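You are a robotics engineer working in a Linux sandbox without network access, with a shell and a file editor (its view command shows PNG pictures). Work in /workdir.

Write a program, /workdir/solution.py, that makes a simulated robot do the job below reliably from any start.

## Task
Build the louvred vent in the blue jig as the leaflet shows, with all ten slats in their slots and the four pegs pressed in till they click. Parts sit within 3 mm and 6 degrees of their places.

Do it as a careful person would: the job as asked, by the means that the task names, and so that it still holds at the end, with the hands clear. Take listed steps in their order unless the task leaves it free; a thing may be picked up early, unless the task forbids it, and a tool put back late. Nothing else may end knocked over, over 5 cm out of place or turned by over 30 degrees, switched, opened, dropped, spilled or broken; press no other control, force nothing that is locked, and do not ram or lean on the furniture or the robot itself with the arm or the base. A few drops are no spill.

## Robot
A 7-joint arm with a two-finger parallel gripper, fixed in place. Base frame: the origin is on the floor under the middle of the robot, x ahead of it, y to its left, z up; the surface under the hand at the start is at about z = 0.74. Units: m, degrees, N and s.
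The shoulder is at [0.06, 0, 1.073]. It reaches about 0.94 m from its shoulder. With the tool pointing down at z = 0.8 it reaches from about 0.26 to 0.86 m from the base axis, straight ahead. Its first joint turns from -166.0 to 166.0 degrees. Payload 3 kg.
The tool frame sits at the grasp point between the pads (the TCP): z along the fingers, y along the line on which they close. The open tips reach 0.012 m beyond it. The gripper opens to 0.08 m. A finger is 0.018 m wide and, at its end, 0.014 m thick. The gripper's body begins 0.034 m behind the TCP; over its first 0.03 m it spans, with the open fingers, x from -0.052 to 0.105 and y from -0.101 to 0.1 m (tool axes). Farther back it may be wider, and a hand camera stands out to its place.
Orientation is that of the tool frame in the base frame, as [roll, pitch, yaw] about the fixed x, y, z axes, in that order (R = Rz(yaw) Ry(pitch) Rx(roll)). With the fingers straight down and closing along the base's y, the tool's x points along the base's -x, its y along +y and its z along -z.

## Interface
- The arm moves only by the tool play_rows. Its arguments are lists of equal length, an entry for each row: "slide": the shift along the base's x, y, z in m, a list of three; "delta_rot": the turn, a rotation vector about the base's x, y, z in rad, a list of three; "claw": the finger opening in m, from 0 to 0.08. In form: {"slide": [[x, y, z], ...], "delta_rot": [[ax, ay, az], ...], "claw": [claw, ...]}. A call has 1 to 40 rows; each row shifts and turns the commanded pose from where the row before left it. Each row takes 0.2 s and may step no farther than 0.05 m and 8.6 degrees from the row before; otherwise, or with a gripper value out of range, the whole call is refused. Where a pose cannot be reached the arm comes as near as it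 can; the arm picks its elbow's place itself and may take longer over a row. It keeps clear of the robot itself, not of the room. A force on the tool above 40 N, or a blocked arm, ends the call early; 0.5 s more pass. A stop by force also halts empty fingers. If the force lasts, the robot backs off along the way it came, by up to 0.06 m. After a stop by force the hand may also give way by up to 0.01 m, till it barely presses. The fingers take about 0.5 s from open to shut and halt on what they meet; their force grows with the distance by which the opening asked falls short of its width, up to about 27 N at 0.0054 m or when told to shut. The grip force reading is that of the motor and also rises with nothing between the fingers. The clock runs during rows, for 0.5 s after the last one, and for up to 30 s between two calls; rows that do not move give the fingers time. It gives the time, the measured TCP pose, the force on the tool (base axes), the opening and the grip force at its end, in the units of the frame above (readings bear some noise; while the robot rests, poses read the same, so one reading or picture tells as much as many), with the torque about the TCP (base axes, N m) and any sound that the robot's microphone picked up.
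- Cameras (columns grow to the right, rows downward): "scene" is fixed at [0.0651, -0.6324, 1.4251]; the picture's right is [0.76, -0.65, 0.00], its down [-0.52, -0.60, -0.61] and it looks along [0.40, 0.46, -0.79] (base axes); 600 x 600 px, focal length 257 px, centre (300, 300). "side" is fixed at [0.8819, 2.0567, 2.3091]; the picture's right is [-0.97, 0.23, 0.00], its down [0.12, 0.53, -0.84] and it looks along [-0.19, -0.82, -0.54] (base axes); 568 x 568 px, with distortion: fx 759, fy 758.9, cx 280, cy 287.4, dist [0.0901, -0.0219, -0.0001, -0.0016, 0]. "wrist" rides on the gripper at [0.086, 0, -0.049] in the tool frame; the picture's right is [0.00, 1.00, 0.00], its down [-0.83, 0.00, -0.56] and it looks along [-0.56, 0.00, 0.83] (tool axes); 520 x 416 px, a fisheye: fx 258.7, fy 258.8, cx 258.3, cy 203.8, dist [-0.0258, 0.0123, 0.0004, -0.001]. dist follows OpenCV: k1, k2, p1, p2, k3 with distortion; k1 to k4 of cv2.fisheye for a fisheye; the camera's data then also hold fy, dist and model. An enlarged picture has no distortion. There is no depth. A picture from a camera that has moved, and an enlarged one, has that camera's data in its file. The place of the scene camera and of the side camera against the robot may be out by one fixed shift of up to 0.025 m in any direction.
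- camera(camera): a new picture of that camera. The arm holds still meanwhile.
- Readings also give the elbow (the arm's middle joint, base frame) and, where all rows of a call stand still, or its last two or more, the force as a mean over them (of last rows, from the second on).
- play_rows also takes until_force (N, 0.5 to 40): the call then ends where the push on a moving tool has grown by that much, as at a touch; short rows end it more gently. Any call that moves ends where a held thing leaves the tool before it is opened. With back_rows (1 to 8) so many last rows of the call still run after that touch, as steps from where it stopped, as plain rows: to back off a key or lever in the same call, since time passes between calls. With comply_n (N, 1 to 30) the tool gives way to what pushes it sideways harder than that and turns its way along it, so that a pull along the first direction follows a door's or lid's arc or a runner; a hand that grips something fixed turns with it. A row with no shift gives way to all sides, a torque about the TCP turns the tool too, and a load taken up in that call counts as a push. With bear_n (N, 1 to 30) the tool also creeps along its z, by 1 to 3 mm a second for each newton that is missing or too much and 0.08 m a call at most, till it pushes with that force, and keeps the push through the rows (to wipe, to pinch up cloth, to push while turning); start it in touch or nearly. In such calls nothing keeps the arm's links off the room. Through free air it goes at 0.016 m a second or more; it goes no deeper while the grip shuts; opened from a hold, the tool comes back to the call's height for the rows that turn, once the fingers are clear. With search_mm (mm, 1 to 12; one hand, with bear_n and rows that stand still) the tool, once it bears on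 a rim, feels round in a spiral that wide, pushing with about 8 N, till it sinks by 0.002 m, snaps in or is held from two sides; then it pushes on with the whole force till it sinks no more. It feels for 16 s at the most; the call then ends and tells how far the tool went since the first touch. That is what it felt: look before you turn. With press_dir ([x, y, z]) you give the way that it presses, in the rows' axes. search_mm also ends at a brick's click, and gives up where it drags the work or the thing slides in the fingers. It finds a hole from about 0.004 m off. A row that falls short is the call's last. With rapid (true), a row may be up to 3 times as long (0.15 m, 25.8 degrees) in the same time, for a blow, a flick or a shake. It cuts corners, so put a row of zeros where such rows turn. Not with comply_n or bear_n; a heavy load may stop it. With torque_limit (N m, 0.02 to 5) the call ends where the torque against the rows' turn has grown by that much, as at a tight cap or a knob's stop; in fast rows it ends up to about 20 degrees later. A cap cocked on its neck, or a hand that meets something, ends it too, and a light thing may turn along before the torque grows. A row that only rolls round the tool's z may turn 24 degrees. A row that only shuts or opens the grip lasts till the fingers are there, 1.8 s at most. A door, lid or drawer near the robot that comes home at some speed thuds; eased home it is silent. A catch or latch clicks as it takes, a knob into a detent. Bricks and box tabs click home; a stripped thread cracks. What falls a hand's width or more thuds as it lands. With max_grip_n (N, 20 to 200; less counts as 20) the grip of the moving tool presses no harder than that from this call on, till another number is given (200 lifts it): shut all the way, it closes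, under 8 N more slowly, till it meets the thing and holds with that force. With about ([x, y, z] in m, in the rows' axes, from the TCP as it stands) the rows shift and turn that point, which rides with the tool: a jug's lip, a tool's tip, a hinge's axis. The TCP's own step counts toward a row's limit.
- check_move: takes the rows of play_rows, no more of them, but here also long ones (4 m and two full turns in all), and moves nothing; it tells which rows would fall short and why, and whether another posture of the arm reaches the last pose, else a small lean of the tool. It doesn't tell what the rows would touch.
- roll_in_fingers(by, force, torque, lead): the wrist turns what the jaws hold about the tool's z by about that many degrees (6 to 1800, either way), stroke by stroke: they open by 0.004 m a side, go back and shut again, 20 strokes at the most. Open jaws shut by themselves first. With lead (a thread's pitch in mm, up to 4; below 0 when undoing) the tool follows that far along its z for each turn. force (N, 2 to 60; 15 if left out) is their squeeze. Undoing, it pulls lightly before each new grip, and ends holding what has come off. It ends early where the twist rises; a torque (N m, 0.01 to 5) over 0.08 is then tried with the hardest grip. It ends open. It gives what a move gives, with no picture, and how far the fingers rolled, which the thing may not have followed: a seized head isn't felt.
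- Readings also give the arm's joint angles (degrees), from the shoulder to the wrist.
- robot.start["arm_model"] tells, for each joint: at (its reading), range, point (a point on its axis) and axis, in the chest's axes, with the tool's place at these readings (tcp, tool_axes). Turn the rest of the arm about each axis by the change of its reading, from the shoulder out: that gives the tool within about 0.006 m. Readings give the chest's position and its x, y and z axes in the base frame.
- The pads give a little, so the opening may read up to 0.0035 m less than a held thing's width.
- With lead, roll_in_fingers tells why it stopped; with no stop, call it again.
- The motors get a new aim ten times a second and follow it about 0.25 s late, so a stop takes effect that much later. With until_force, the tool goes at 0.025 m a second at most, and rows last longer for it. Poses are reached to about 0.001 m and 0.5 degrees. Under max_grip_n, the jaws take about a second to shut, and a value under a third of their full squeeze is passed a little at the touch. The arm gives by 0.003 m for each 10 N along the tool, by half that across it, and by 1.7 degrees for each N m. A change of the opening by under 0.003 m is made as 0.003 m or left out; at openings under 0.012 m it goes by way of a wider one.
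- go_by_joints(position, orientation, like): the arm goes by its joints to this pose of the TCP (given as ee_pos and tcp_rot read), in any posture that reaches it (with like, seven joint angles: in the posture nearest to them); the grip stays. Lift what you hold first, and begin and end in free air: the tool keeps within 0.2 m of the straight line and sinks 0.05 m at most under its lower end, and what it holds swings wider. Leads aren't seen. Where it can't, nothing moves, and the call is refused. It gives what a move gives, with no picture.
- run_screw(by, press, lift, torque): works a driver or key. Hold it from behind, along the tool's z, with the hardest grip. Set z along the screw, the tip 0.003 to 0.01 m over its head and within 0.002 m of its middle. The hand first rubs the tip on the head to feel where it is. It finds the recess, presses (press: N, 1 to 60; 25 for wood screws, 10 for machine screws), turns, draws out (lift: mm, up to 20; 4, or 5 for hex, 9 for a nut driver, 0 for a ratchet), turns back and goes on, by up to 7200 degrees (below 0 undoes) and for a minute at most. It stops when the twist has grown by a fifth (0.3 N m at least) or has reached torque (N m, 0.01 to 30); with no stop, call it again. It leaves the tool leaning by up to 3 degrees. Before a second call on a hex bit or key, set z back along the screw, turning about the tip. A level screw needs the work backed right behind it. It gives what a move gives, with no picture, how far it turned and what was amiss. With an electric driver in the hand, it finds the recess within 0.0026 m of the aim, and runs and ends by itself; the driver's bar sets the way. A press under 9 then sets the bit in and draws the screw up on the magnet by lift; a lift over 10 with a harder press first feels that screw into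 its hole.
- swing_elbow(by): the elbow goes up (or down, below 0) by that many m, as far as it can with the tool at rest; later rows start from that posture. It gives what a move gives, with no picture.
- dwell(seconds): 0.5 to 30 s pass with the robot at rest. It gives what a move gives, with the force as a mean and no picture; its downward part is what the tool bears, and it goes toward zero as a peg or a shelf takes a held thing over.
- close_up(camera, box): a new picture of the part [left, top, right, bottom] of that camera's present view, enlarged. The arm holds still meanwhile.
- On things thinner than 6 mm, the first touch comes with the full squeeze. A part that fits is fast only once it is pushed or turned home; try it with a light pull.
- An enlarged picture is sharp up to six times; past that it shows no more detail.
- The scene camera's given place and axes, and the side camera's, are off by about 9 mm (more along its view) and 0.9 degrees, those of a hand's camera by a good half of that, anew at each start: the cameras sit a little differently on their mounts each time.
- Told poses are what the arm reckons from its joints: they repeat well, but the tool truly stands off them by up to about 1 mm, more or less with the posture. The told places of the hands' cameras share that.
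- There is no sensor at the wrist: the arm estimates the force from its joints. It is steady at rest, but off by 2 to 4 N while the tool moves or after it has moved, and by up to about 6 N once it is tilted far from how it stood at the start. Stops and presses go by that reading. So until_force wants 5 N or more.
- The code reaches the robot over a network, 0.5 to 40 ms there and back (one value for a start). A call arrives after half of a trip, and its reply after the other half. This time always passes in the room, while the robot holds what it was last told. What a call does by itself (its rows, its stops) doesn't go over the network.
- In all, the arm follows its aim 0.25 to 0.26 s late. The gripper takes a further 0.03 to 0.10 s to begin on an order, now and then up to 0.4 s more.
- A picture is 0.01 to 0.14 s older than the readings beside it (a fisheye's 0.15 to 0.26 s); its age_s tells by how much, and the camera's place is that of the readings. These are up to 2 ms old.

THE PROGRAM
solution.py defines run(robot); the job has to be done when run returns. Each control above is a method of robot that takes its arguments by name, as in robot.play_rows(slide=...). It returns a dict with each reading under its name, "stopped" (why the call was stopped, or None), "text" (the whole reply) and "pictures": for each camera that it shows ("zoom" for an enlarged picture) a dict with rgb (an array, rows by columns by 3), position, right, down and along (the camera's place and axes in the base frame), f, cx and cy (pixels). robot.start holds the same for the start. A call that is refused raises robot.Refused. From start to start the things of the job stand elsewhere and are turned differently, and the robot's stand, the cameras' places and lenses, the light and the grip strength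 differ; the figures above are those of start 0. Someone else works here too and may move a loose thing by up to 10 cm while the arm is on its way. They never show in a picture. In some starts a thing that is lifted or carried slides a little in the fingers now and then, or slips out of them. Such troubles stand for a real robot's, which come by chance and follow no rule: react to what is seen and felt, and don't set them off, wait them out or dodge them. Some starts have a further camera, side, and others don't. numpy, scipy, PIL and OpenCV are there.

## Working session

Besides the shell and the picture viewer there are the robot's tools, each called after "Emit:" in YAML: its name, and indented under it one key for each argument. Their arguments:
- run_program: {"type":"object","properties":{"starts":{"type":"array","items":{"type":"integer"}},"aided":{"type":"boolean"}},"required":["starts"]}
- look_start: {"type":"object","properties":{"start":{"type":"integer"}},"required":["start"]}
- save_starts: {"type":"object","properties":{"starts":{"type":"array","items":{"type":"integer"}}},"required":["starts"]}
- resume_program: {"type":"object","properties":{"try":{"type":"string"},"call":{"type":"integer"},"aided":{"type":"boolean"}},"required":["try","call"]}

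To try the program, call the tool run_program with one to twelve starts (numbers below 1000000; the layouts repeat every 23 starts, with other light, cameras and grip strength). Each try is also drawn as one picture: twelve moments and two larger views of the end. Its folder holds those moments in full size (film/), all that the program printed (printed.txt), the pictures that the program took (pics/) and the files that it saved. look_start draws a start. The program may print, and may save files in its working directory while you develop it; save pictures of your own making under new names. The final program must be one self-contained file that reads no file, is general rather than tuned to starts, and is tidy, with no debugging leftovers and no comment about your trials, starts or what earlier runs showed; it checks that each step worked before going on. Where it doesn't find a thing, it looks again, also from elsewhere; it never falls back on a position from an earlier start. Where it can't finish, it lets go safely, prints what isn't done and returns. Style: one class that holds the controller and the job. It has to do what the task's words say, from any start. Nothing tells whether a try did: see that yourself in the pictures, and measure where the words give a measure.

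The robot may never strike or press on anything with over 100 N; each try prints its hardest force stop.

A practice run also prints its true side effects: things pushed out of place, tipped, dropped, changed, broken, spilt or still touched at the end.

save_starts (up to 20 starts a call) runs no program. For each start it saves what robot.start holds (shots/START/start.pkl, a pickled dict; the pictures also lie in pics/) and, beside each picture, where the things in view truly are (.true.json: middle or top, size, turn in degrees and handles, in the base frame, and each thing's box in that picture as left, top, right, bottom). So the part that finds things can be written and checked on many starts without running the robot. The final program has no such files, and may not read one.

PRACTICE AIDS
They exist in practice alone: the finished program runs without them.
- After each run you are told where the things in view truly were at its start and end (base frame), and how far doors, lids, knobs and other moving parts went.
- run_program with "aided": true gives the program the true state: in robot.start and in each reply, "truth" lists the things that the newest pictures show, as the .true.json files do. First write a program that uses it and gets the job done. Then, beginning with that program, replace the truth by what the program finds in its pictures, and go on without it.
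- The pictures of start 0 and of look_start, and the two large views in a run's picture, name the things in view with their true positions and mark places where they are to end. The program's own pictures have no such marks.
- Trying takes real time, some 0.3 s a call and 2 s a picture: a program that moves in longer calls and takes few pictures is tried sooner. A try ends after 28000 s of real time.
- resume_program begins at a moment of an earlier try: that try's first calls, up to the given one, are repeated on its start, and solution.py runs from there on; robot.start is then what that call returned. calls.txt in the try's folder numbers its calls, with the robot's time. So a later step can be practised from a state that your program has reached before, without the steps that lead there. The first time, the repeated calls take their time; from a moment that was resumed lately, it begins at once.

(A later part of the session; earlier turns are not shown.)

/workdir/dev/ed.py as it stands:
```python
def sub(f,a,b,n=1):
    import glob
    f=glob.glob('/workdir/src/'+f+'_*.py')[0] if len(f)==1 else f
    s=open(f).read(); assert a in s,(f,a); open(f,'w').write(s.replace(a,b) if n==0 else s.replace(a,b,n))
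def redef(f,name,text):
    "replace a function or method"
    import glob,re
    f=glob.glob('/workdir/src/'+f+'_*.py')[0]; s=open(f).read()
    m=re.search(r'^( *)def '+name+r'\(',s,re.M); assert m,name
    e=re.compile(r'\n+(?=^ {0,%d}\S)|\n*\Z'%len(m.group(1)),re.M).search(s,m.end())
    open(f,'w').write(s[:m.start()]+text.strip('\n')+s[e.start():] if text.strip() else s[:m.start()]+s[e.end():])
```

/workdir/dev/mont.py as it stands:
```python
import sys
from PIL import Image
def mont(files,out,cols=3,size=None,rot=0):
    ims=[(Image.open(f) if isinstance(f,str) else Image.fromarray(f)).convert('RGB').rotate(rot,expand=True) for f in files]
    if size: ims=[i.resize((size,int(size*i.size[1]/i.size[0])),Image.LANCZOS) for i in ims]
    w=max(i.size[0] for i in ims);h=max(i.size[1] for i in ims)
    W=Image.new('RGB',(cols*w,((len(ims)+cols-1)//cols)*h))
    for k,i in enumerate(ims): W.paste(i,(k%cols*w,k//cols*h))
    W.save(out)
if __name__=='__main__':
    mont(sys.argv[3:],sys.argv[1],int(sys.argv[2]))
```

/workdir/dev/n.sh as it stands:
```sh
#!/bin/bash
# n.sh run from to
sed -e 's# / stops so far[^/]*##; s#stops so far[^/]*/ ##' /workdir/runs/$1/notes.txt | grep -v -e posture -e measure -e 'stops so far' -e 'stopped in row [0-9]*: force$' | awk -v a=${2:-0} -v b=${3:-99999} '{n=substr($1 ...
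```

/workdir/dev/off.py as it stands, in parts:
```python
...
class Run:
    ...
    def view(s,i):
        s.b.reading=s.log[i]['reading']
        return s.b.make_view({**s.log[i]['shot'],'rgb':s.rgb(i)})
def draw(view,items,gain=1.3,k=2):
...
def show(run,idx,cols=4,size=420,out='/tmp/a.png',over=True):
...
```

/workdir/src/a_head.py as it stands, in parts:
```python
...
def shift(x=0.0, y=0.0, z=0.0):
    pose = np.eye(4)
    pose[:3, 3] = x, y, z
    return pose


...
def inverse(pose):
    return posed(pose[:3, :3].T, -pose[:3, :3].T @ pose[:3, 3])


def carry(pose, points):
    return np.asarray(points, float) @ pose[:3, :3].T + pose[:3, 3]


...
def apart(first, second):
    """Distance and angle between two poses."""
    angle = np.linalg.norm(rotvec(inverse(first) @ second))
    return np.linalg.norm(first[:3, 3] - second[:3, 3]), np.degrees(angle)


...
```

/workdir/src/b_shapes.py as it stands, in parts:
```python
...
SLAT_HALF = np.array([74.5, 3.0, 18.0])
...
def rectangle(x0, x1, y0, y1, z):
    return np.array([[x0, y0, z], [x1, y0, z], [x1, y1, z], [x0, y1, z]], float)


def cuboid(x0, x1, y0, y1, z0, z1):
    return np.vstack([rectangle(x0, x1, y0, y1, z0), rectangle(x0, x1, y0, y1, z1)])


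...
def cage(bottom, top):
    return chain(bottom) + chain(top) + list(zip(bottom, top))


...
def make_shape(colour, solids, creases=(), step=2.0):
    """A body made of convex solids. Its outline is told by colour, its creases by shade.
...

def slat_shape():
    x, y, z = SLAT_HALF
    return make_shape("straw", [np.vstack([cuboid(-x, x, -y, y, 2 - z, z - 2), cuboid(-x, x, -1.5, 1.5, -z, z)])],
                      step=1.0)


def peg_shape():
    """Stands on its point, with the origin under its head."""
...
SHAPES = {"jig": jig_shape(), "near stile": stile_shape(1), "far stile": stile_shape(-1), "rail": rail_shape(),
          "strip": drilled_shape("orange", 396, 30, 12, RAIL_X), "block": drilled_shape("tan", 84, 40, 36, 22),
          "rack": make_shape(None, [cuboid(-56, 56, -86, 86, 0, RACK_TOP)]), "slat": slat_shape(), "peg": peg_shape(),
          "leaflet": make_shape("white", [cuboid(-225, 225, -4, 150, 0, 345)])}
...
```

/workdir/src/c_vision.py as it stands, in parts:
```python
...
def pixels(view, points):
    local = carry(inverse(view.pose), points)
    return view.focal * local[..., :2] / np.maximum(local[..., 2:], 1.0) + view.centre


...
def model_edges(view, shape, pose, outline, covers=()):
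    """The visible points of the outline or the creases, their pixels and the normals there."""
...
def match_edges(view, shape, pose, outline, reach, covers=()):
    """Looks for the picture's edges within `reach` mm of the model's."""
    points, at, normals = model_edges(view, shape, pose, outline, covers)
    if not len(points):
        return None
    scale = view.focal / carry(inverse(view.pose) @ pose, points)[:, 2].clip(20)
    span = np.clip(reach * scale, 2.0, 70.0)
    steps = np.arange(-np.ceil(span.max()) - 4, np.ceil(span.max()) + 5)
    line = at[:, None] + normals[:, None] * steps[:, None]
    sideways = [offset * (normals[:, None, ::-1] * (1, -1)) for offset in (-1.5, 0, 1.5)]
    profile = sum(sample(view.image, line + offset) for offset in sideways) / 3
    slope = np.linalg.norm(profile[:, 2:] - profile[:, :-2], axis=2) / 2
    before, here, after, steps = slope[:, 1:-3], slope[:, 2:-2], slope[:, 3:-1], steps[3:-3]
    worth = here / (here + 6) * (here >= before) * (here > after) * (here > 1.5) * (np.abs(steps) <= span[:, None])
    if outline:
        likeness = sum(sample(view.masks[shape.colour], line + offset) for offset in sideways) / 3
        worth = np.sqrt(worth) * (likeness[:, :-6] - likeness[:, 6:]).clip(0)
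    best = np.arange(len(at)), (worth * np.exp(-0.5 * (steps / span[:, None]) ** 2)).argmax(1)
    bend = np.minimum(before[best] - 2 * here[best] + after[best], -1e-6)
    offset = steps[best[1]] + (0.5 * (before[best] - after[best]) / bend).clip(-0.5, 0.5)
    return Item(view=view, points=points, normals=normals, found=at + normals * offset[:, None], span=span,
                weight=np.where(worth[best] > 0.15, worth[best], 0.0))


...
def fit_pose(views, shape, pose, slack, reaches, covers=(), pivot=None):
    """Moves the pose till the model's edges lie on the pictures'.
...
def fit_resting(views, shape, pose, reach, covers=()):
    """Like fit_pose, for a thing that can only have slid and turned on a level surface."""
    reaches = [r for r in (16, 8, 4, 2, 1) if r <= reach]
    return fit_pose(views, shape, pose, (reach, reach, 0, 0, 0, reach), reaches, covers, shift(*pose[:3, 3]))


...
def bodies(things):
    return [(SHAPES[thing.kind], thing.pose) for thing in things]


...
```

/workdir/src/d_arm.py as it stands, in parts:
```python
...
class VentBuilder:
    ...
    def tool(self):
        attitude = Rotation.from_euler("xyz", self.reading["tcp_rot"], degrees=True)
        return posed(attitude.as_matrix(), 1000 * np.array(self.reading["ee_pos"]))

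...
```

```bash
cd /workdir; echo == 3; bash dev/n.sh 021_start3 490 560; echo == 7; bash dev/n.sh 021_start7 50 200 | grep -v -e 'in hand' -e grip; echo == 14; bash dev/n.sh 021_start14 520 580; echo == 16; bash dev/n.sh 021_start16 40 100
```

```text
== 3
[490]   placed 99 0.97 (-0.02 0 0.11 0 0.03 -0.02)
[491] CHECKPOINT slat 10 491 t 767.5
[500] pick strip 103 share 0.96 1.0 (-0.24 -0.91 0 -0 0 -0.11) 46 (0 0 15 0 0 0)
[506]   grip 29.3 (0.3 -0.16 0.15 0.1 0.03 0.07) [0.1, 1.8, 1.2]
[511]   in hand 105 (-0.8 0 -0) 0.0 29.3
[511]   true strip (0.71 0.26 0.46) 0 (13)
[514]   down (0 0) 0.09 [-1.4, 0.3, 5.4]
[519]   placed 106 0.94 (1.17 0.71 0.03 -0 0.16 -0.18) (1.25 1.32 0.59)
[520] CHECKPOINT near cover strip 520 t 810.6
[528]    drift (13 45 25 97 -25 44 -86) (35 41 -0 98 -0 41 -101)
[529] pick strip 110 share 0.88 0.94 (1.29 -0.7 -0 0 0 0.02) 46 (0 0 17.5 0 0 180)
[538]   grip 29.3 (-0.11 -0.05 0.48 -0.1 0.07 0.28) [-1.7, 1.6, 2.9]
[542]    drift (6 31 28 117 -23 37 -86) (34 28 -0 118 -0 35 -101)
[543]   in hand 112 (0 0 -0) -0.0 29.3
[543]   true strip (-1.95 -0.68 -0.02) 0 (12)
[546]   down (0 0) 0.0 [0.0, 1.4, 1.1]
[552]   placed 113 0.92 (-1.99 0.46 -0.07 0 -0.06 0.12) (2.03 0.87 0.28)
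[552] SETBACK the strip does not lie in its place
[553] CHECKPOINT setback 553 t 860.7
== 7
[52] [('near stile', 0.31), ('far stile', 0.41), ('peg', 0.61), ('peg', 0.53), ('peg', 0.49), ('peg', 0.48)] 25
[53] CHECKPOINT prepared 53 t 97.5
[53] move aside peg (-216.83 -151.16 -0.85 31.58 79.67 -35.08) (-340.24 -155.2 -0.86 73.93 58.53 -82.11)
[54]    drift (-14 -6 43 173 -2 26 -17) (25 -5 -0 173 -12 27 -10)
[55] pick peg 24 share 0.87 0.87 (0.01 0.14 0.1 -0.44 0 0.05) 30 (-11.45 0 7.32 -136.87 -0 116.9)
[68]    drift (-6 11 47 163 13 19 41) (46 7 0 161 35 23 26)
[74]   down (0, 0) -0.41 [0.2, 0.8, 0.8]
[78]    drift (-21 14 49 150 10 40 34) (30 9 0 149 25 43 22)
[79] move aside peg (160.47 135.06 0.75 -116.01 36.13 100.33) (197.96 269.42 -0.89 -101.21 31.52 112.37)
[81] pick peg 28 share 0.98 0.98 (0.03 0.08 -0.22 -0.08 -0 -0.01) 21 (-9.77 0 13.91 0 -69 0)
[95]   down (0, 0) -0.21 [-2.2, 1.2, 5.0]
[101]    drift (-7 31 37 107 -30 75 -11) (26 25 0 108 -13 70 -23)
[105] stile near stile [('near stile', array([0.64, 0.26])), ('far stile', array([0.22, 0.34]))]
[106]    drift (-10 10 -27 136 -34 39 -65) (-36 9 -1 135 -39 42 -61)
[110] stile far stile [('near stile', array([0.27, 0.43])), ('far stile', array([0.59, 0.2 ]))]
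[114] pick far stile 37 share 0.97 0.95 (0.07 0.15 -0 0 0 0.1) 46 (0 0 30 0 0 0)
[125]   true far stile (-0 0.02 0.83) 0 (42)
[130]   down (0 0) 0.44 [-1.1, -0.5, 2.4]
[135]   placed 40 0.98 (-0.41 0.04 0.13 -0.02 -0.01 -0.06) (0.42 0.24 0.15)
[136] CHECKPOINT far stile 136 t 222.0
[140] stile near stile [('near stile', array([0.68, 0.28]))]
[144] pick near stile 44 share 0.96 0.94 (0.05 0.37 0 0 0 -0.04) 46 (0 0 30 0 0 0)
[156]   true near stile (0.59 0.14 0.62) 0 (40)
[161]   down (0 0) -0.13 [-2.9, 2.1, 9.8]
[166]   placed 47 0.98 (-0.42 -0.06 0.2 -0 0.04 0.03) (0.41 0.17 0.34)
[167] CHECKPOINT near stile 167 t 280.1
[169]    drift (6 46 28 93 -27 48 -46) (29 41 -0 94 0 44 -62)
[170] pick rail 48 share 0.83 0.84 (0.48 -0.32 0 0 -0 -0.05) 52 (0 0 37.7 0 0 180)
[183] SETBACK the rail slipped out of the fingers
[184] CHECKPOINT setback 184 t 309.0
[186]    drift (-40 46 -34 53 15 99 -36) (-58 42 -0 53 -7 98 -27)
[193]    drift (-14 -24 32 136 11 80 -11) (22 -20 0 136 -0 79 -0)
== 14
[528]   grip 5.0 (-0.12 -0.04 -0.22 0.09 0.1 0.22) [-2.6, 1.4, 0.3]
[533]   in hand 104 (0 0 0.4) 0.0 5.0
[533]   true slat (0.5 0.01 0.14) 61 (34)
[538]   down (0, 0) -0.91 [-0.8, -1.2, 1.7]
[543]   placed 105 0.94 (-0 0 -0.32 -0 0.11 -0.04)
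[544] CHECKPOINT slat 9 544 t 898.5
[545]    drift (11 12 41 149 -20 23 -16) (55 8 0 150 0 22 -31)
[546] pick slat 106 share 0.85 0.85 (0.63 0.02 0 0 -0 -0.26) 17 (0 0 18 0 0 0)
[553]   grip 5.0 (0.7 0.73 0.12 0.01 -0 -0.19) [-0.9, 0.7, 0.3]
[558]    drift (-2 24 -32 126 42 62 -64) (-35 20 1 127 30 55 -56)
[559]   in hand 108 (0 0 -0) -0.0 5.0
[559]   true slat (1.27 -0.57 0.68) 119 (35)
[564]   down (0, 0) 3.99 [1.2, 0.7, 1.4]
[570]   placed 109 0.97 (-0.21 0 30.18 -0 7.72 0.05)
[573]   pushed (-5.76 -0.1 -29.29 -0.02 -0 0.05) (52.64 50.98 45.32 45.32) (-8.38 -30.96 -52.23 -14.1)
[576]   placed 110 0.13 (0.06 0 17.36 -0 1.01 0.03)
[576] SETBACK the slat is not home in its slot
[577] CHECKPOINT setback 577 t 956.8
== 16
[50] [('near stile', 0.34), ('far stile', 0.35), ('peg', 0.64), ('peg', 0.57), ('peg', 0.51), ('peg', 0.48)] 25
[51] CHECKPOINT prepared 51 t 91.5
[51] move aside peg (356.4 12.53 -0.85 1.94 83.98 -2.16) (209.21 256.77 -0.93 23.87 81.55 -26.53)
[53] pick peg 24 share 0.78 0.77 (0.03 0.11 0.33 0.67 -0 -0.07) 20 (-11.45 0 -19.68 -136.87 -0 116.9)
[62]   grip 6.3 (-0.71 -0.34 0.18 -0.03 -0.11 0.07) [1.3, -1.1, 1.7]
[67]   in hand 26 (0 0 -0) 0.0 6.3
[72]   down (0, 0) -0.02 [-0.2, -0.8, 5.2]
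[77] move aside peg (243.4 -92.77 -0.85 67.63 63.03 -75.11) (-52.77 231.34 -0.86 2.95 83.98 -3.28)
[78]    drift (-30 28 -24 127 24 29 22) (-56 25 -0 128 0 27 38)
[79] pick peg 28 share 0.28 0.28 (0.02 1.43 0.14 3.14 -0 -0.33) 72 (-7.46 -5 -13.22 -64.84 -64.84 72.01)
[79] SETBACK the peg is no longer where it was
[80] CHECKPOINT setback 80 t 137.9
[89]    drift (-27 -28 29 139 11 80 -11) (5 -24 -0 140 0 79 0)
```

```bash
cd /workdir && cat > /tmp/p.py <<'E'
exec(open('/workdir/dev/off.py').read())
ims=show('021_start14',[108,109,110],out=None,over=False)+show('021_start16',[28],out=None)+show('021_start7',[48,49],out=None,over=False)
r=Run('021_start7'); k=[i for i,L in enumerate(r.log) if 184<L['call']<215]; ims+=show(r,k[-8:-7]+[60],out=None)
mont(ims,'/tmp/a.png',4,400)
E
python3 /tmp/p.py; sed -n 176,185p runs/021_start7/calls.txt | cut -c1-250; for s in 13 15; do bash dev/n.sh 021_start$s 600 | grep -e hole -e down -e touch -e pressed | tail -22 | cut -c1-70| paste -sd' '; done; cat runs/021*/notes.txt | grep 'down (0, ' | awk '{print $3,$4,$5}' | sort -k3 -n | awk '{printf "%s%s ", ($2=="0)"?"":$2), $3}'
```

```text
176 299.2 s play_rows
177 300.1 s play_rows
178 301.6 s play_rows
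179 301.6 s close_up
180 303.0 s play_rows
181 304.5 s play_rows
182 306.0 s go_by_joints
183 308.2 s play_rows
184 309.0 s play_rows
185 309.9 s play_rows
[603] hole (0.65 0.24 -12.34) [626]   down (0 0) -0.86 [-1.3, 1.6, 6.3] [632]   touch (-0.48 1.23 19.25) [641]   pressed True (0.32 1.43 -0.45) 26.5 [643] hole (0.69 1.54 -13.95) [664]   down (0 0) 2.51 [2.0, 0.8, 0.5] [673]   touch (0.03 -0.58 20.75) [685]   pressed True (0.33 0.22 -0.65) 21.3 [687] hole (0.41 -0.57 -11.46) [710]   down (0 0) -0.74 [1.4, 3.9, 2.4] [718]   touch (0.58 0.01 19.65) [727]   pressed True (0.78 -0.39 -0.35) 19.5 [729] hole (-1.37 0.64 -10.44) [747]   down (0 0) 4.67 [0.0, 0.7, 0.6] [755]   touch (-0.03 -0.27 26.55) [768]   pressed True (0.17 -0.17 -0.05) 21.3
[606]   touch (0.07 0.7 19.46) [615]   pressed True (0.47 0.2 0.16) 19.8 [617] hole (0.58 -1.3 -10.8) [641]   down (0 0) 0.46 [0.5, -2.8, 2.2] [650]   touch (0.59 0.43 19.16) [660]   pressed True (0.29 0.53 0.06) 22.1 [662] hole (-0.63 1.46 -11.45) [681]   down (0 0) -0.91 [-1.2, 0.1, 3.9] [689]   touch (0.93 0.66 19.16) [699]   pressed True (0.63 0.26 -0.14) 21.4 [701] hole (1.2 -0.47 -13.2) [722]   down (0 0) -0.53 [-2.2, 0.0, 2.5] [730]   touch (0.65 0.12 19.36) [740]   pressed True (0.85 0.32 -0.14) 19.8
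-1.07 -0.94 -0.94 -0.91 -0.83 -0.81 -0.74 -0.73 -0.71 -0.71 -0.65 -0.64 -0.62 -0.6 -0.58 -0.57 -0.53 -0.52 -0.51 -0.5 -0.49 -0.42 -0.41 -0.4 -0.39 -0.37 -0.35 -0.3 -0.3 -0.24 -0.22 -0.21 -0.18 -0.17 -0.17 -0.16 -0.14 -0.1 -0.1 -0.09 -0.03 -0.02 -0.02 -0.01 0.03 0.05 0.05 0.06 0.14 0.16 0.43 0.53 0.6 1.66 1.67 3.99 3.99 6.15 
```

View /tmp/a.png

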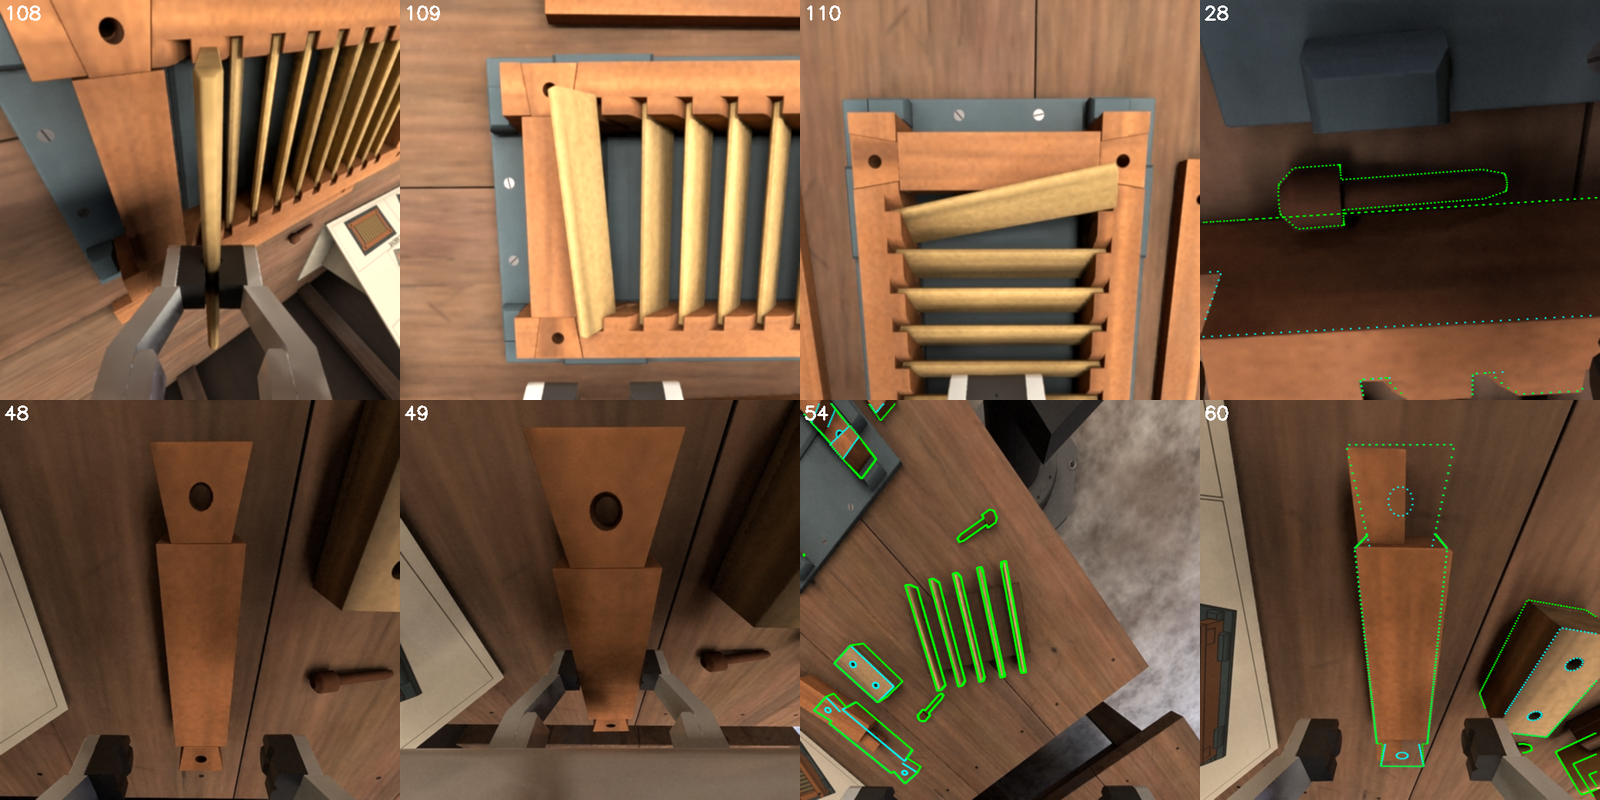

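```bash
cd /workdir
cat > /tmp/p.py <<'E'
exec(open('/workdir/dev/off.py').read())
import re
for run in ('021_start3','021_start13','021_start14','021_start15'):
    r=Run(run); b=r.b; N=open(r.dir+'/notes.txt').read()
    for m in re.finditer(r'in hand (\d+) .*\n(?:(?!.*down).*\n)*.*down \(0,? 0\) (\S+)',N):
        i=int(m.group(1)); L=r.log[i]; h=L['held']
        if h.kind!='slat': continue
        v=r.view(i); T=v.tool@h.grip
        p,sh=fit_pose([v],SHAPES['slat'],T,(2,.5,0,0,0,.3),(4,2,1,.6),pivot=v.tool)
        d=(p[:3,3]-T[:3,3])@b.jig[:3,:3]
        st=min([t for t in L['things'] if 'stile' in t.kind],key=lambda t:apart(t.pose,v.pose)[0])
        cov=bodies([t for t in L['things'] if t is not st and t.kind!='rack'])
        q,s2=fit_pose([v],SHAPES[st.kind],st.pose,(2,2,0,0,0,0),(2,1,.6),cov)
        e=(q[:3,3]-st.pose[:3,3])@b.jig[:3,:3]
        print(run[-2:],i,'slat %.2f (%.2f) stile %.2f %.2f (%.2f) rel %.2f'%(d[1],sh,e[0],e[1],s2,d[1]-e[1]),st.kind[0],'short',m.group(2))
E
python3 /tmp/p.py
```

```text
t3 62 slat -0.09 (0.66) stile 0.47 -1.09 (0.88) rel 1.00 n short 0.43
t3 66 slat 0.48 (0.59) stile -0.26 -0.54 (0.78) rel 1.02 n short -0.94
t3 70 slat 0.82 (0.71) stile 0.38 -0.24 (0.77) rel 1.06 n short -0.4
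t3 74 slat 0.67 (0.73) stile 0.57 -0.22 (0.79) rel 0.88 n short -0.57
t3 78 slat -0.88 (0.66) stile 0.56 -0.64 (0.79) rel -0.24 n short -0.94
t3 82 slat 0.24 (0.68) stile 0.60 -0.02 (0.81) rel 0.27 n short -0.73
t3 86 slat 0.25 (0.70) stile 0.75 -0.36 (0.74) rel 0.60 n short 0.14
t3 90 slat -0.40 (0.68) stile 0.71 -0.26 (0.79) rel -0.14 n short 0.53
t3 94 slat -0.15 (0.66) stile 0.20 -0.01 (0.73) rel -0.14 n short -0.65
t3 98 slat 0.37 (0.69) stile 0.68 -0.08 (0.73) rel 0.45 n short -0.52
13 78 slat 0.42 (0.84) stile 0.00 0.20 (0.78) rel 0.22 n short -1.07
13 82 slat 0.06 (0.62) stile 0.18 -0.03 (0.78) rel 0.08 n short -0.3
13 86 slat -1.74 (0.47) stile 0.39 -0.44 (0.69) rel -1.30 n short -0.39
13 90 slat -0.34 (0.59) stile 0.55 -0.14 (0.70) rel -0.20 n short -0.09
13 94 slat -1.00 (0.44) stile 0.45 0.02 (0.65) rel -1.02 n short 0.06
13 98 slat -0.64 (0.62) stile 0.43 0.02 (0.70) rel -0.66 n short -0.49
13 102 slat -3.89 (0.46) stile 0.34 0.14 (0.71) rel -4.02 n short -0.24
13 106 slat -2.90 (0.52) stile 0.49 0.35 (0.72) rel -3.26 n short -0.42
13 110 slat -0.15 (0.74) stile 0.24 0.65 (0.87) rel -0.80 n short -0.64
13 114 slat -0.52 (0.35) stile -0.19 0.81 (0.68) rel -1.33 n short -0.02
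14 71 slat -0.84 (0.82) stile 1.30 -0.83 (0.69) rel -0.01 n short 3.99
14 76 slat -0.63 (0.87) stile -0.05 0.26 (0.70) rel -0.89 n short -0.58
14 80 slat 0.20 (0.74) stile 0.53 0.17 (0.65) rel 0.03 n short -0.18
14 84 slat 0.21 (0.79) stile 0.42 0.33 (0.60) rel -0.12 n short 1.66
14 88 slat -0.21 (0.54) stile 0.52 0.34 (0.61) rel -0.55 n short 0.6
14 92 slat -0.14 (0.68) stile 0.24 0.37 (0.57) rel -0.51 n short 1.67
14 96 slat 0.47 (0.70) stile 0.19 0.00 (0.63) rel 0.47 n short -0.53
14 100 slat 0.42 (0.77) stile 0.01 0.27 (0.57) rel 0.15 n short -0.6
14 104 slat 0.23 (0.90) stile -0.12 0.51 (0.54) rel -0.28 n short -0.91
14 108 slat -0.48 (0.88) stile 0.47 0.43 (0.47) rel -0.91 n short 3.99
15 66 slat 0.03 (0.64) stile -0.00 0.07 (0.84) rel -0.04 n short -0.5
15 70 slat -0.02 (0.75) stile -0.48 -0.37 (0.84) rel 0.34 n short -0.71
15 74 slat -1.32 (0.66) stile -0.56 0.41 (0.57) rel -1.73 n short -0.83
15 78 slat -1.94 (0.67) stile -0.02 -0.10 (0.85) rel -1.84 n short 0.16
15 82 slat 0.04 (0.90) stile 0.59 0.07 (0.85) rel -0.03 n short -0.1
15 86 slat -2.17 (0.71) stile 0.34 -0.44 (0.88) rel -1.73 n short -0.81
15 90 slat -0.97 (0.78) stile 0.47 0.07 (0.85) rel -1.05 n short -0.3
15 94 slat 0.28 (0.83) stile 0.26 -0.27 (0.84) rel 0.55 n short -0.35
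15 98 slat -0.71 (0.81) stile 0.19 -0.35 (0.86) rel -0.36 n short -0.74
15 102 slat -0.30 (0.67) stile 0.41 -0.32 (0.87) rel 0.02 n short -0.51
```

```bash
cd /workdir && cat > /tmp/p.py <<'E'
exec(open('/workdir/dev/off.py').read())
ims=[];ms=[]
for run,i in (('021_start13',102),('021_start14',71),('021_start14',108),('021_start15',86),('021_start16',28)):
    r=Run(run); L=r.log[i]; v=r.view(i); h=L['held']
    if h: T=v.tool@h.grip; c=pixels(v,max((carry(T,(s*60,0,0)) for s in (1,-1)),key=lambda p:carry(inverse(v.tool),p)[0])); k='slat'; R=80
    else: k='peg'; c=np.array([230,250]); R=190
    print(v.image.shape,v.focal)
    crop=lambda im:cv2.resize(cv2.getRectSubPix(im,(2*R,2*R),tuple(map(float,c))),(320,320),interpolation=cv2.INTER_CUBIC)
    ims.append(crop(draw(v,[(k,T)] if h else [],1.0 if h else 3,k=1))); ms.append(crop(np.dstack([(v.masks[SHAPES[k].colour]*255).astype(np.uint8)]*3)))
mont(ims+ms,'/tmp/a.png',5,320)
E
python3 /tmp/p.py; bash dev/n.sh 021_start14 290 345 | grep -v drift
```

```text
(520, 520, 3) 311.3
(520, 520, 3) 285.1
(520, 520, 3) 289.0
(520, 520, 3) 258.3
(520, 520, 3) 690.4
[291]   grip 36.0 (-0.2 -0.05 -0.18 -0.09 0.1 0.09) [-2.1, 1.3, 1.2]
[296]   in hand 67 (0 0 -0) -0.0 36.0
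[296]   true rail (-0.07 -0.02 0.27) 0 (41)
[301]   down (0 0) 18.5 [-1.4, 1.7, -0.8]
[307]   down (1.2 0) 0.2 [-2.0, 2.7, 4.2]
[312]   placed 68 0.8 (-0.2 -1.33 0.32 0 0.24 0.28) (0.12 1.79 0.71)
[313] CHECKPOINT right rail 313 t 553.8
[315] pick slat 69 share 0.85 0.84 (0.86 -1.25 0 -0 0 0) 17 (0 0 18 0 0 0)
[324]   grip 5.0 (-0.11 0.93 0.49 0.01 -0.2 0.16) [-1.4, 0.5, 0.3]
[329]   in hand 71 (0 0 0.4) 0.0 5.0
[329]   true slat (1.31 -0.22 0.07) 119 (34)
[334]   down (0, 0) 3.99 [-0.6, -1.5, 0.7]
[339]   placed 72 0.84 (-0.26 0 25.47 -0 7.12 0.1)
[342]   pushed (-1.1 -1.02 -6.05 0.32 2.5 0.24) (37.55 42 42.21 48.28) (-17.19 -30.97 -57.21 -19.85)
```

View /tmp/a.png

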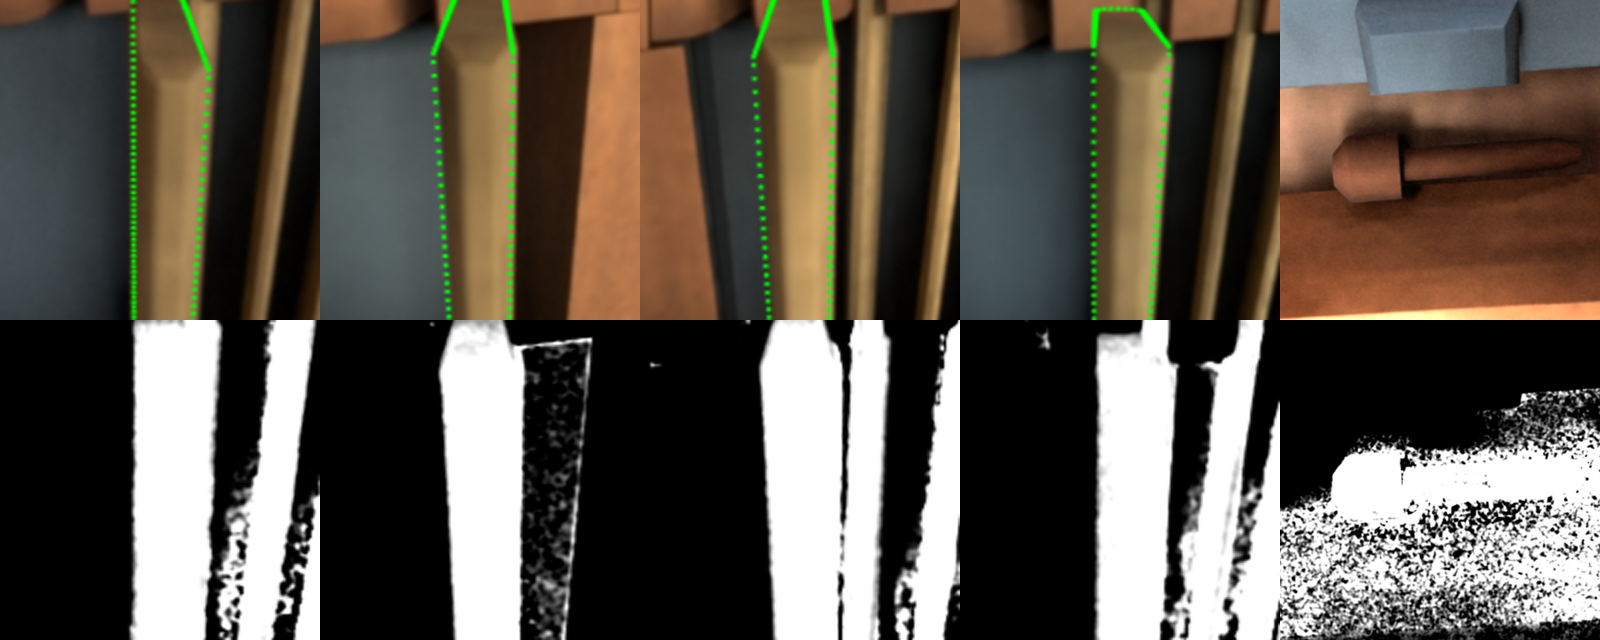

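```bash
cd /workdir && cat > /tmp/p.py <<'E'
exec(open('/workdir/dev/off.py').read())
import re
ims=[]
def model(c):
    x,y,z=SLAT_HALF
    top,sh,lo,bot=rectangle(-x+c,x-c,-1.5,1.5,z),rectangle(-x,x,-y,y,z-2),rectangle(-x,x,-y,y,2-z),rectangle(-x+c,x-c,-1.5,1.5,-z)
    return make_shape('straw',[np.vstack([top,sh,lo,bot])],cage(top,sh),step=.5)
S=model(1.5)
for run,idx in (('021_start3',(61,78)),('021_start13',(101,102)),('021_start14',(107,108)),('021_start15',(85,86))):
    r=Run(run)
    for i in idx:
        v=r.view(i); h=r.log[i]['held'] or r.log[i+1]['held']; T=v.tool@h.grip
        c=pixels(v,max((carry(T,(s*74,0,12)) for s in (1,-1)),key=lambda p:carry(inverse(v.tool),p)[0]))
        k=5; g=200/np.percentile(cv2.getRectSubPix(v.image[...,0].copy(),(20,40),tuple(map(float,c))),95)
        for items in ([],[(S,T)]):
            im=draw(v,[],g,k=k)
            for sh,p in items:
                for o in (0,1):
                    for u in model_edges(v,sh,p,o)[1]: cv2.circle(im,tuple(int(a) for a in (u+.5)*k),1,(0,255,255*(1-o)),-1)
            ims.append(cv2.getRectSubPix(im,(300,300),tuple(map(float,c*k))))
mont(ims[1::2],'/tmp/a.png',4,300)
E
python3 /tmp/p.py
```

```text
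(no output)
```

View /tmp/a.png

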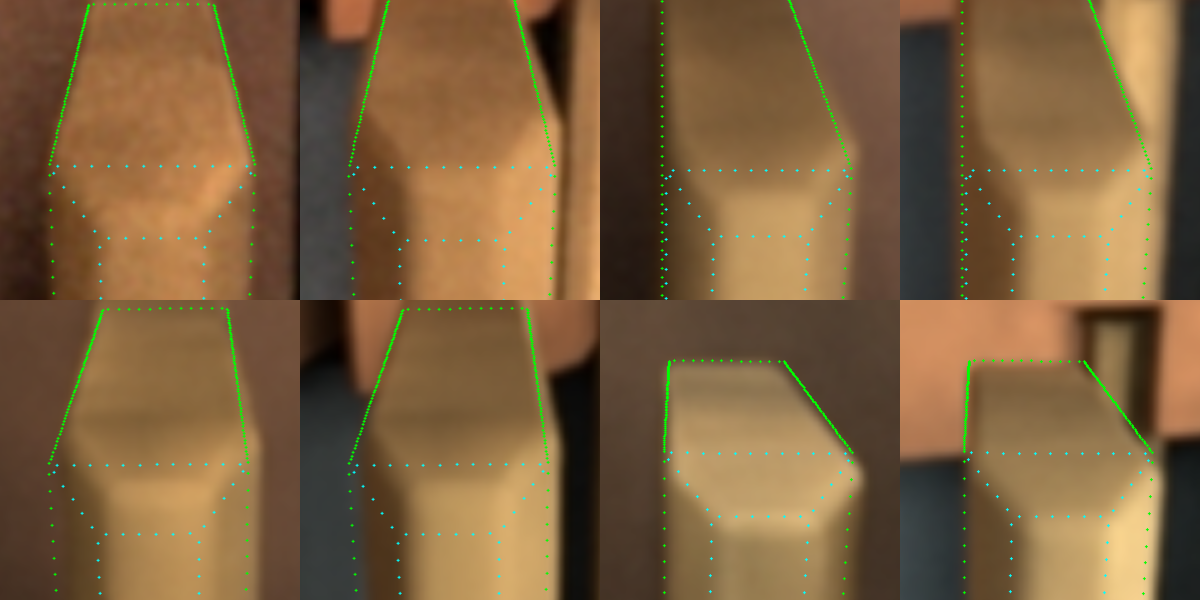

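```bash
cd /workdir && cat > /tmp/e.py <<'E'
exec(open('/workdir/dev/ed.py').read())
redef('b','slat_shape','''
def slat_shape():
    x, y, z = SLAT_HALF
    body, edges = cuboid(-x, x, -y, y, 2 - z, z - 2), cuboid(1 - x, x - 1, -1.5, 1.5, -z, z)
    ends = [(edges[k], edges[k + step]) for k, step in ((0, 3), (1, 1), (4, 3), (5, 1))]
    return make_shape("straw", [np.vstack([body, edges])], ends + list(zip(body, edges)), step=0.7)
''')
sub('c','''        worth = np.sqrt(worth) * (likeness[:, :-6] - likeness[:, 6:]).clip(0)''',
'''        inside, outside = likeness[:, :-6], likeness[:, 6:]
        worth = np.maximum(np.sqrt(worth) * (inside - outside), 0.6 * worth * inside)''')
E
python3 /tmp/e.py; cat > /tmp/p.py <<'E'
exec(open('/workdir/dev/off.py').read())
import re
A=[]
for run in ('021_start3','021_start13','021_start14','021_start15','019_start7'):
    r=Run(run); b=r.b; N=open(r.dir+'/notes.txt').read(); out=[]
    for m in re.finditer(r'in hand (\d+) .*\n(?:.*SLID.*\n)?.* slat \((\S+) .*\n(?:(?!.*down).*\n)*.*down \(0,? 0\) (\S+)',N):
        i=int(m.group(1)); L=r.log[i]; h=L['held']; row=[]
        for j in (i-1,i):
            v=r.view(j); T=v.tool@h.grip
            p,sh=fit_pose([v],SHAPES['slat'],T,(2,.5,0,0,0,.3),(2.5,1.2,.6),pivot=v.tool)
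            row.append(((p[:3,3]-T[:3,3])@v.tool[:3,:3])[0])
        v=r.view(i-2); t=min([t for t in r.log[i-2]['things'] if t.kind=='slat'],key=lambda t:apart(t.pose,h.home)[0])
        p,sh=fit_resting([v],SHAPES['slat'],t.pose,8,bodies([o for o in r.log[i-2]['things'] if o is not t and o.kind!='rack']))
        row.append(((p[:3,3]-h.home[:3,3])@v.tool[:3,:3])[0])
        A.append(row+[float(m.group(2))]); out.append('%.1f/%.1f/%.1f/T%.1f'%tuple(A[-1])+('!' if float(m.group(3))>3 else ''))
    print(run,*out)
A=np.array(A); print(A.mean(0),A.std(0),(A-A[:,:1]).std(0))
r=Run('021_start16'); v=r.view(28); L=r.log[28]; t=min([t for t in L['things'] if t.kind=='peg'],key=lambda t:apart(t.pose,v.tool)[0]); cov=bodies([o for o in L['things'] if o is not t and o.kind!='rack'])
print([round(fit_resting([v],SHAPES['peg'],shift(x,y)@t.pose,8,cov)[1],2) for x,y in ((0,0),(3,2),(-3,2),(40,0),(-40,0))])
E
python3 /tmp/p.py
```

```text
021_start3 -0.2/0.1/0.1/T0.0 0.4/-0.2/0.1/T0.1 -0.1/-0.3/0.2/T0.8 -0.5/-0.6/-0.0/T0.5 1.1/0.9/0.0/T1.1 0.1/0.2/0.1/T0.3 0.2/0.4/0.0/T0.6 0.6/0.5/0.1/T0.7 0.1/0.2/0.0/T0.2 0.3/-0.2/0.1/T-0.1
021_start13 -0.6/-0.2/0.1/T0.3 0.0/0.2/0.0/T0.2 -0.1/0.7/0.0/T1.1 -0.1/0.3/0.0/T-0.4 -0.5/0.8/0.0/T1.1 0.3/0.9/-0.0/T0.8 0.5/1.0/0.1/T1.5 -0.0/0.7/0.0/T0.7 -0.6/0.5/-0.0/T1.1 0.2/0.9/0.1/T0.9
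021_start14 0.4/0.9/0.0/T1.3! 0.3/0.7/0.0/T0.7 -0.1/-0.2/0.1/T0.2 -0.1/-0.3/-0.0/T0.2 0.2/-0.3/0.1/T-0.0 -0.1/-0.2/-0.0/T0.7 -0.3/-0.3/-0.1/T0.1 -0.4/-0.3/-0.1/T0.4 -0.1/-0.2/-0.0/T0.5 0.8/1.0/-0.0/T1.3!
021_start15 -0.1/-0.1/0.0/T0.3 0.1/0.1/0.0/T0.4 0.3/0.4/0.0/T0.7 -0.2/0.7/-0.1/T0.1 -0.1/0.0/0.0/T0.1 -0.5/0.5/-0.0/T0.1 -0.1/0.0/-0.0/T0.3 -0.3/-0.2/-0.0/T-0.1 0.6/0.7/-0.0/T1.2 0.3/0.3/0.0/T0.5
019_start7 -0.4/-0.3/0.0/T0.3 0.9/1.1/0.0/T1.2! 0.1/0.0/0.0/T0.5 0.4/0.2/-0.0/T0.5 0.1/0.5/-0.0/T-0.0 0.4/0.4/-0.0/T0.7 0.3/0.6/0.0/T0.9 0.2/0.4/-0.0/T0.7 0.1/-0.1/-0.0/T1.1 0.5/0.6/0.0/T-0.1
[0.09 0.27 0.02 0.52] [0.37 0.44 0.05 0.44] [0.   0.39 0.36 0.45]
[np.float64(0.77), np.float64(0.76), np.float64(0.76), np.float64(0.29), np.float64(0.38)]
```

```bash
cd /workdir && cat > /tmp/p.py <<'E'
exec(open('/workdir/dev/off.py').read())
import re
ims=[]
for run in ('021_start3','021_start13','021_start14','021_start15'):
    r=Run(run); b=r.b; N=open(r.dir+'/notes.txt').read()
    for m in re.finditer(r'in hand (\d+) .*\n(?:(?!.*down).*\n)*.*down \(0 0\) (\S+).*\n(?:(?!.*(?:placed|touch)).*\n)*.*(?:placed \d+ \S+|touch) \((\S+ \S+)',N):
        i=int(m.group(1)); L=r.log[i]; h=L['held']; v=r.view(i); out=[]
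        things=[t for t in L['things'] if t.kind!='rack']
        for word in ('jig','stile','rail','strip'):
            c=[t for t in things if t.built and word in t.kind] if word!='jig' else [Item(kind='jig',pose=b.jig)]
            if not c: continue
            st=min(c,key=lambda t:apart(t.pose,v.pose)[0])
            q,s2=fit_pose([v],SHAPES[st.kind],st.pose,(1.5,1.5,0,0,0,0),(2.5,1.2,.6),bodies(t for t in things if t is not st))
            e=(q[:3,3]-st.pose[:3,3])@b.jig[:3,:3]; out.append('%s %.1f %.1f (%.1f)'%(word,e[0],e[1],s2))
        T=v.tool@h.grip; p,sh=fit_pose([v],SHAPES[h.kind],T,(2,.3,0,0,0,.3),(2.5,1.2,.6),pivot=v.tool); d=(p[:3,3]-T[:3,3])@b.jig[:3,:3]
        print(run[-2:],i,h.kind[:9],'held %.1f %.1f (%.1f)'%(d[0],d[1],sh),*out,'| short',m.group(2),m.group(3))
        if run[-2:]=='13' and h.kind in('strip','peg','rail'): ims+=show(r,[i],out=None,over=False)
mont(ims,'/tmp/a.png',4,300)
E
python3 /tmp/p.py
```

```text
t3 43 far stile held 0.1 -0.1 (0.9) jig -0.7 -0.2 (0.5) | short 0.23 0.14 -0.41
t3 50 near stil held -0.2 0.0 (0.8) jig 0.9 0.2 (0.8) stile 1.5 1.0 (0.7) | short 0.07 0.2 0.56
t3 54 rail held -0.0 -0.3 (0.8) jig 1.0 -0.4 (0.9) stile 0.2 -0.7 (1.0) | short 0.36 -0.19 0.2
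t3 58 rail held -0.0 -0.4 (0.8) jig 0.0 0.0 (0.9) stile -0.7 -0.4 (0.8) rail 0.0 0.0 (0.0) | short -0.04 -0.54 0.42
t3 105 strip held 1.4 0.0 (1.0) jig 0.0 0.0 (0.0) stile 0.0 0.0 (0.0) rail 0.0 0.0 (0.0) | short 0.09 1.17 0.71
t3 112 strip held -1.3 -0.1 (0.9) jig -0.0 0.0 (0.1) stile 0.0 0.0 (0.0) rail 0.0 0.0 (0.0) strip -0.5 -0.3 (0.7) | short 0.0 -1.99 0.46
13 59 far stile held 0.1 0.2 (0.8) jig -0.1 -0.8 (0.9) | short -0.01 0.54 0.01
13 66 near stil held 0.3 -0.3 (0.2) jig -0.1 0.2 (0.9) stile -0.8 -0.1 (0.7) | short -0.15 0.07 -0.25
13 70 rail held -0.1 0.2 (0.9) jig 0.1 -0.2 (1.0) stile 0.0 0.1 (1.0) | short 0.25 1.07 0.43
13 74 rail held -0.2 -0.3 (0.9) jig -0.0 -0.0 (0.8) stile -0.4 0.2 (0.8) rail 0.0 0.0 (0.0) | short 0.01 0.02 -0.51
13 121 strip held -0.0 0.2 (1.0) jig 0.0 -0.1 (0.6) stile 0.0 0.0 (0.0) rail 0.0 0.0 (0.0) | short 0.32 0.79 -0.12
13 128 strip held -0.0 0.2 (1.0) jig 0.0 0.0 (0.0) stile 0.0 0.0 (0.0) rail 0.0 0.0 (0.0) strip 1.0 -0.6 (0.6) | short 0.08 0.96 0.34
13 132 peg held 0.2 0.1 (0.7) jig 0.0 0.0 (0.0) stile 0.0 0.0 (0.0) rail 0.0 0.0 (0.0) strip 0.0 0.0 (0.0) | short -0.86 -0.48 1.23
13 135 peg held 0.0 0.2 (0.8) jig 0.0 0.0 (0.0) stile 0.0 0.0 (0.0) rail 0.2 0.1 (0.8) strip 0.0 0.0 (0.0) | short 2.51 0.03 -0.58
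13 138 peg held -0.2 -0.1 (0.8) jig -0.3 0.5 (0.8) stile 0.0 0.2 (0.4) rail 0.0 0.0 (0.0) strip 0.0 0.1 (0.8) | short -0.74 0.58 0.01
13 141 peg held -0.4 0.1 (0.9) jig 0.0 0.0 (0.0) stile 0.1 0.0 (0.7) rail 0.0 0.0 (0.0) strip -0.0 0.5 (0.7) | short 4.67 -0.03 -0.27
14 52 far stile held 0.1 0.3 (0.9) jig 0.5 -0.7 (0.9) | short 0.34 -0.69 0.08
14 59 near stil held -0.5 0.2 (0.9) jig 0.8 0.3 (0.9) stile 0.1 -0.9 (0.8) | short 0.06 -2.18 1.65
14 63 rail held -0.2 -0.3 (0.9) jig 0.9 -0.0 (0.9) stile 1.0 -1.5 (1.0) | short -0.13 0.91 0.5
14 67 rail held -0.3 -0.1 (0.9) jig -0.2 0.3 (0.9) stile 0.6 -0.7 (0.8) rail -0.9 0.5 (0.7) | short 18.5 -0.2 -1.33
15 47 far stile held -0.1 0.2 (0.9) jig -0.7 -1.0 (0.8) | short 0.42 0.24 0.16
15 54 near stil held -1.0 -0.2 (0.9) jig -0.1 1.2 (0.7) stile -3.1 0.1 (0.7) | short 0.09 -0.62 -0.03
15 58 rail held -0.1 -0.0 (0.8) jig -0.1 -0.3 (0.9) stile 0.4 -0.3 (0.7) | short 0.08 -0.68 0.04
15 62 rail held -0.1 -0.1 (0.9) jig -0.1 0.2 (0.9) stile 0.4 0.3 (0.8) rail 0.0 0.0 (0.0) | short 0.63 0.09 0.08
15 109 strip held -1.6 -0.2 (0.9) jig 0.0 0.5 (0.5) stile 0.0 0.0 (0.0) rail 0.0 0.0 (0.0) | short 0.1 0.68 -0.08
15 116 strip held 1.8 -0.2 (1.0) jig -0.0 -0.0 (0.2) stile 0.0 0.0 (0.0) rail 0.0 0.0 (0.0) strip 0.2 0.2 (0.6) | short 0.21 1.18 0.01
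15 120 peg held -0.0 -0.0 (0.7) jig 0.0 0.0 (0.0) stile 0.0 0.0 (0.0) rail 0.5 0.0 (0.6) strip 0.0 -0.6 (0.1) | short -1.38 0.07 0.7
15 123 peg held -0.1 -0.0 (0.7) jig 0.0 0.0 (0.0) stile 0.0 0.0 (0.0) rail 0.6 0.2 (1.0) strip 0.0 0.0 (0.0) | short 0.46 0.59 0.43
15 126 peg held -1.3 0.3 (0.8) jig -0.3 -0.0 (0.8) stile 0.0 0.5 (0.6) rail 0.0 0.0 (0.0) strip 0.2 0.1 (0.7) | short -0.91 0.93 0.66
15 129 peg held 0.0 0.2 (0.8) jig 0.0 0.0 (0.0) stile 0.1 -0.4 (0.1) rail 0.0 0.0 (0.0) strip -0.0 -0.5 (0.6) | short -0.53 0.65 0.12
```

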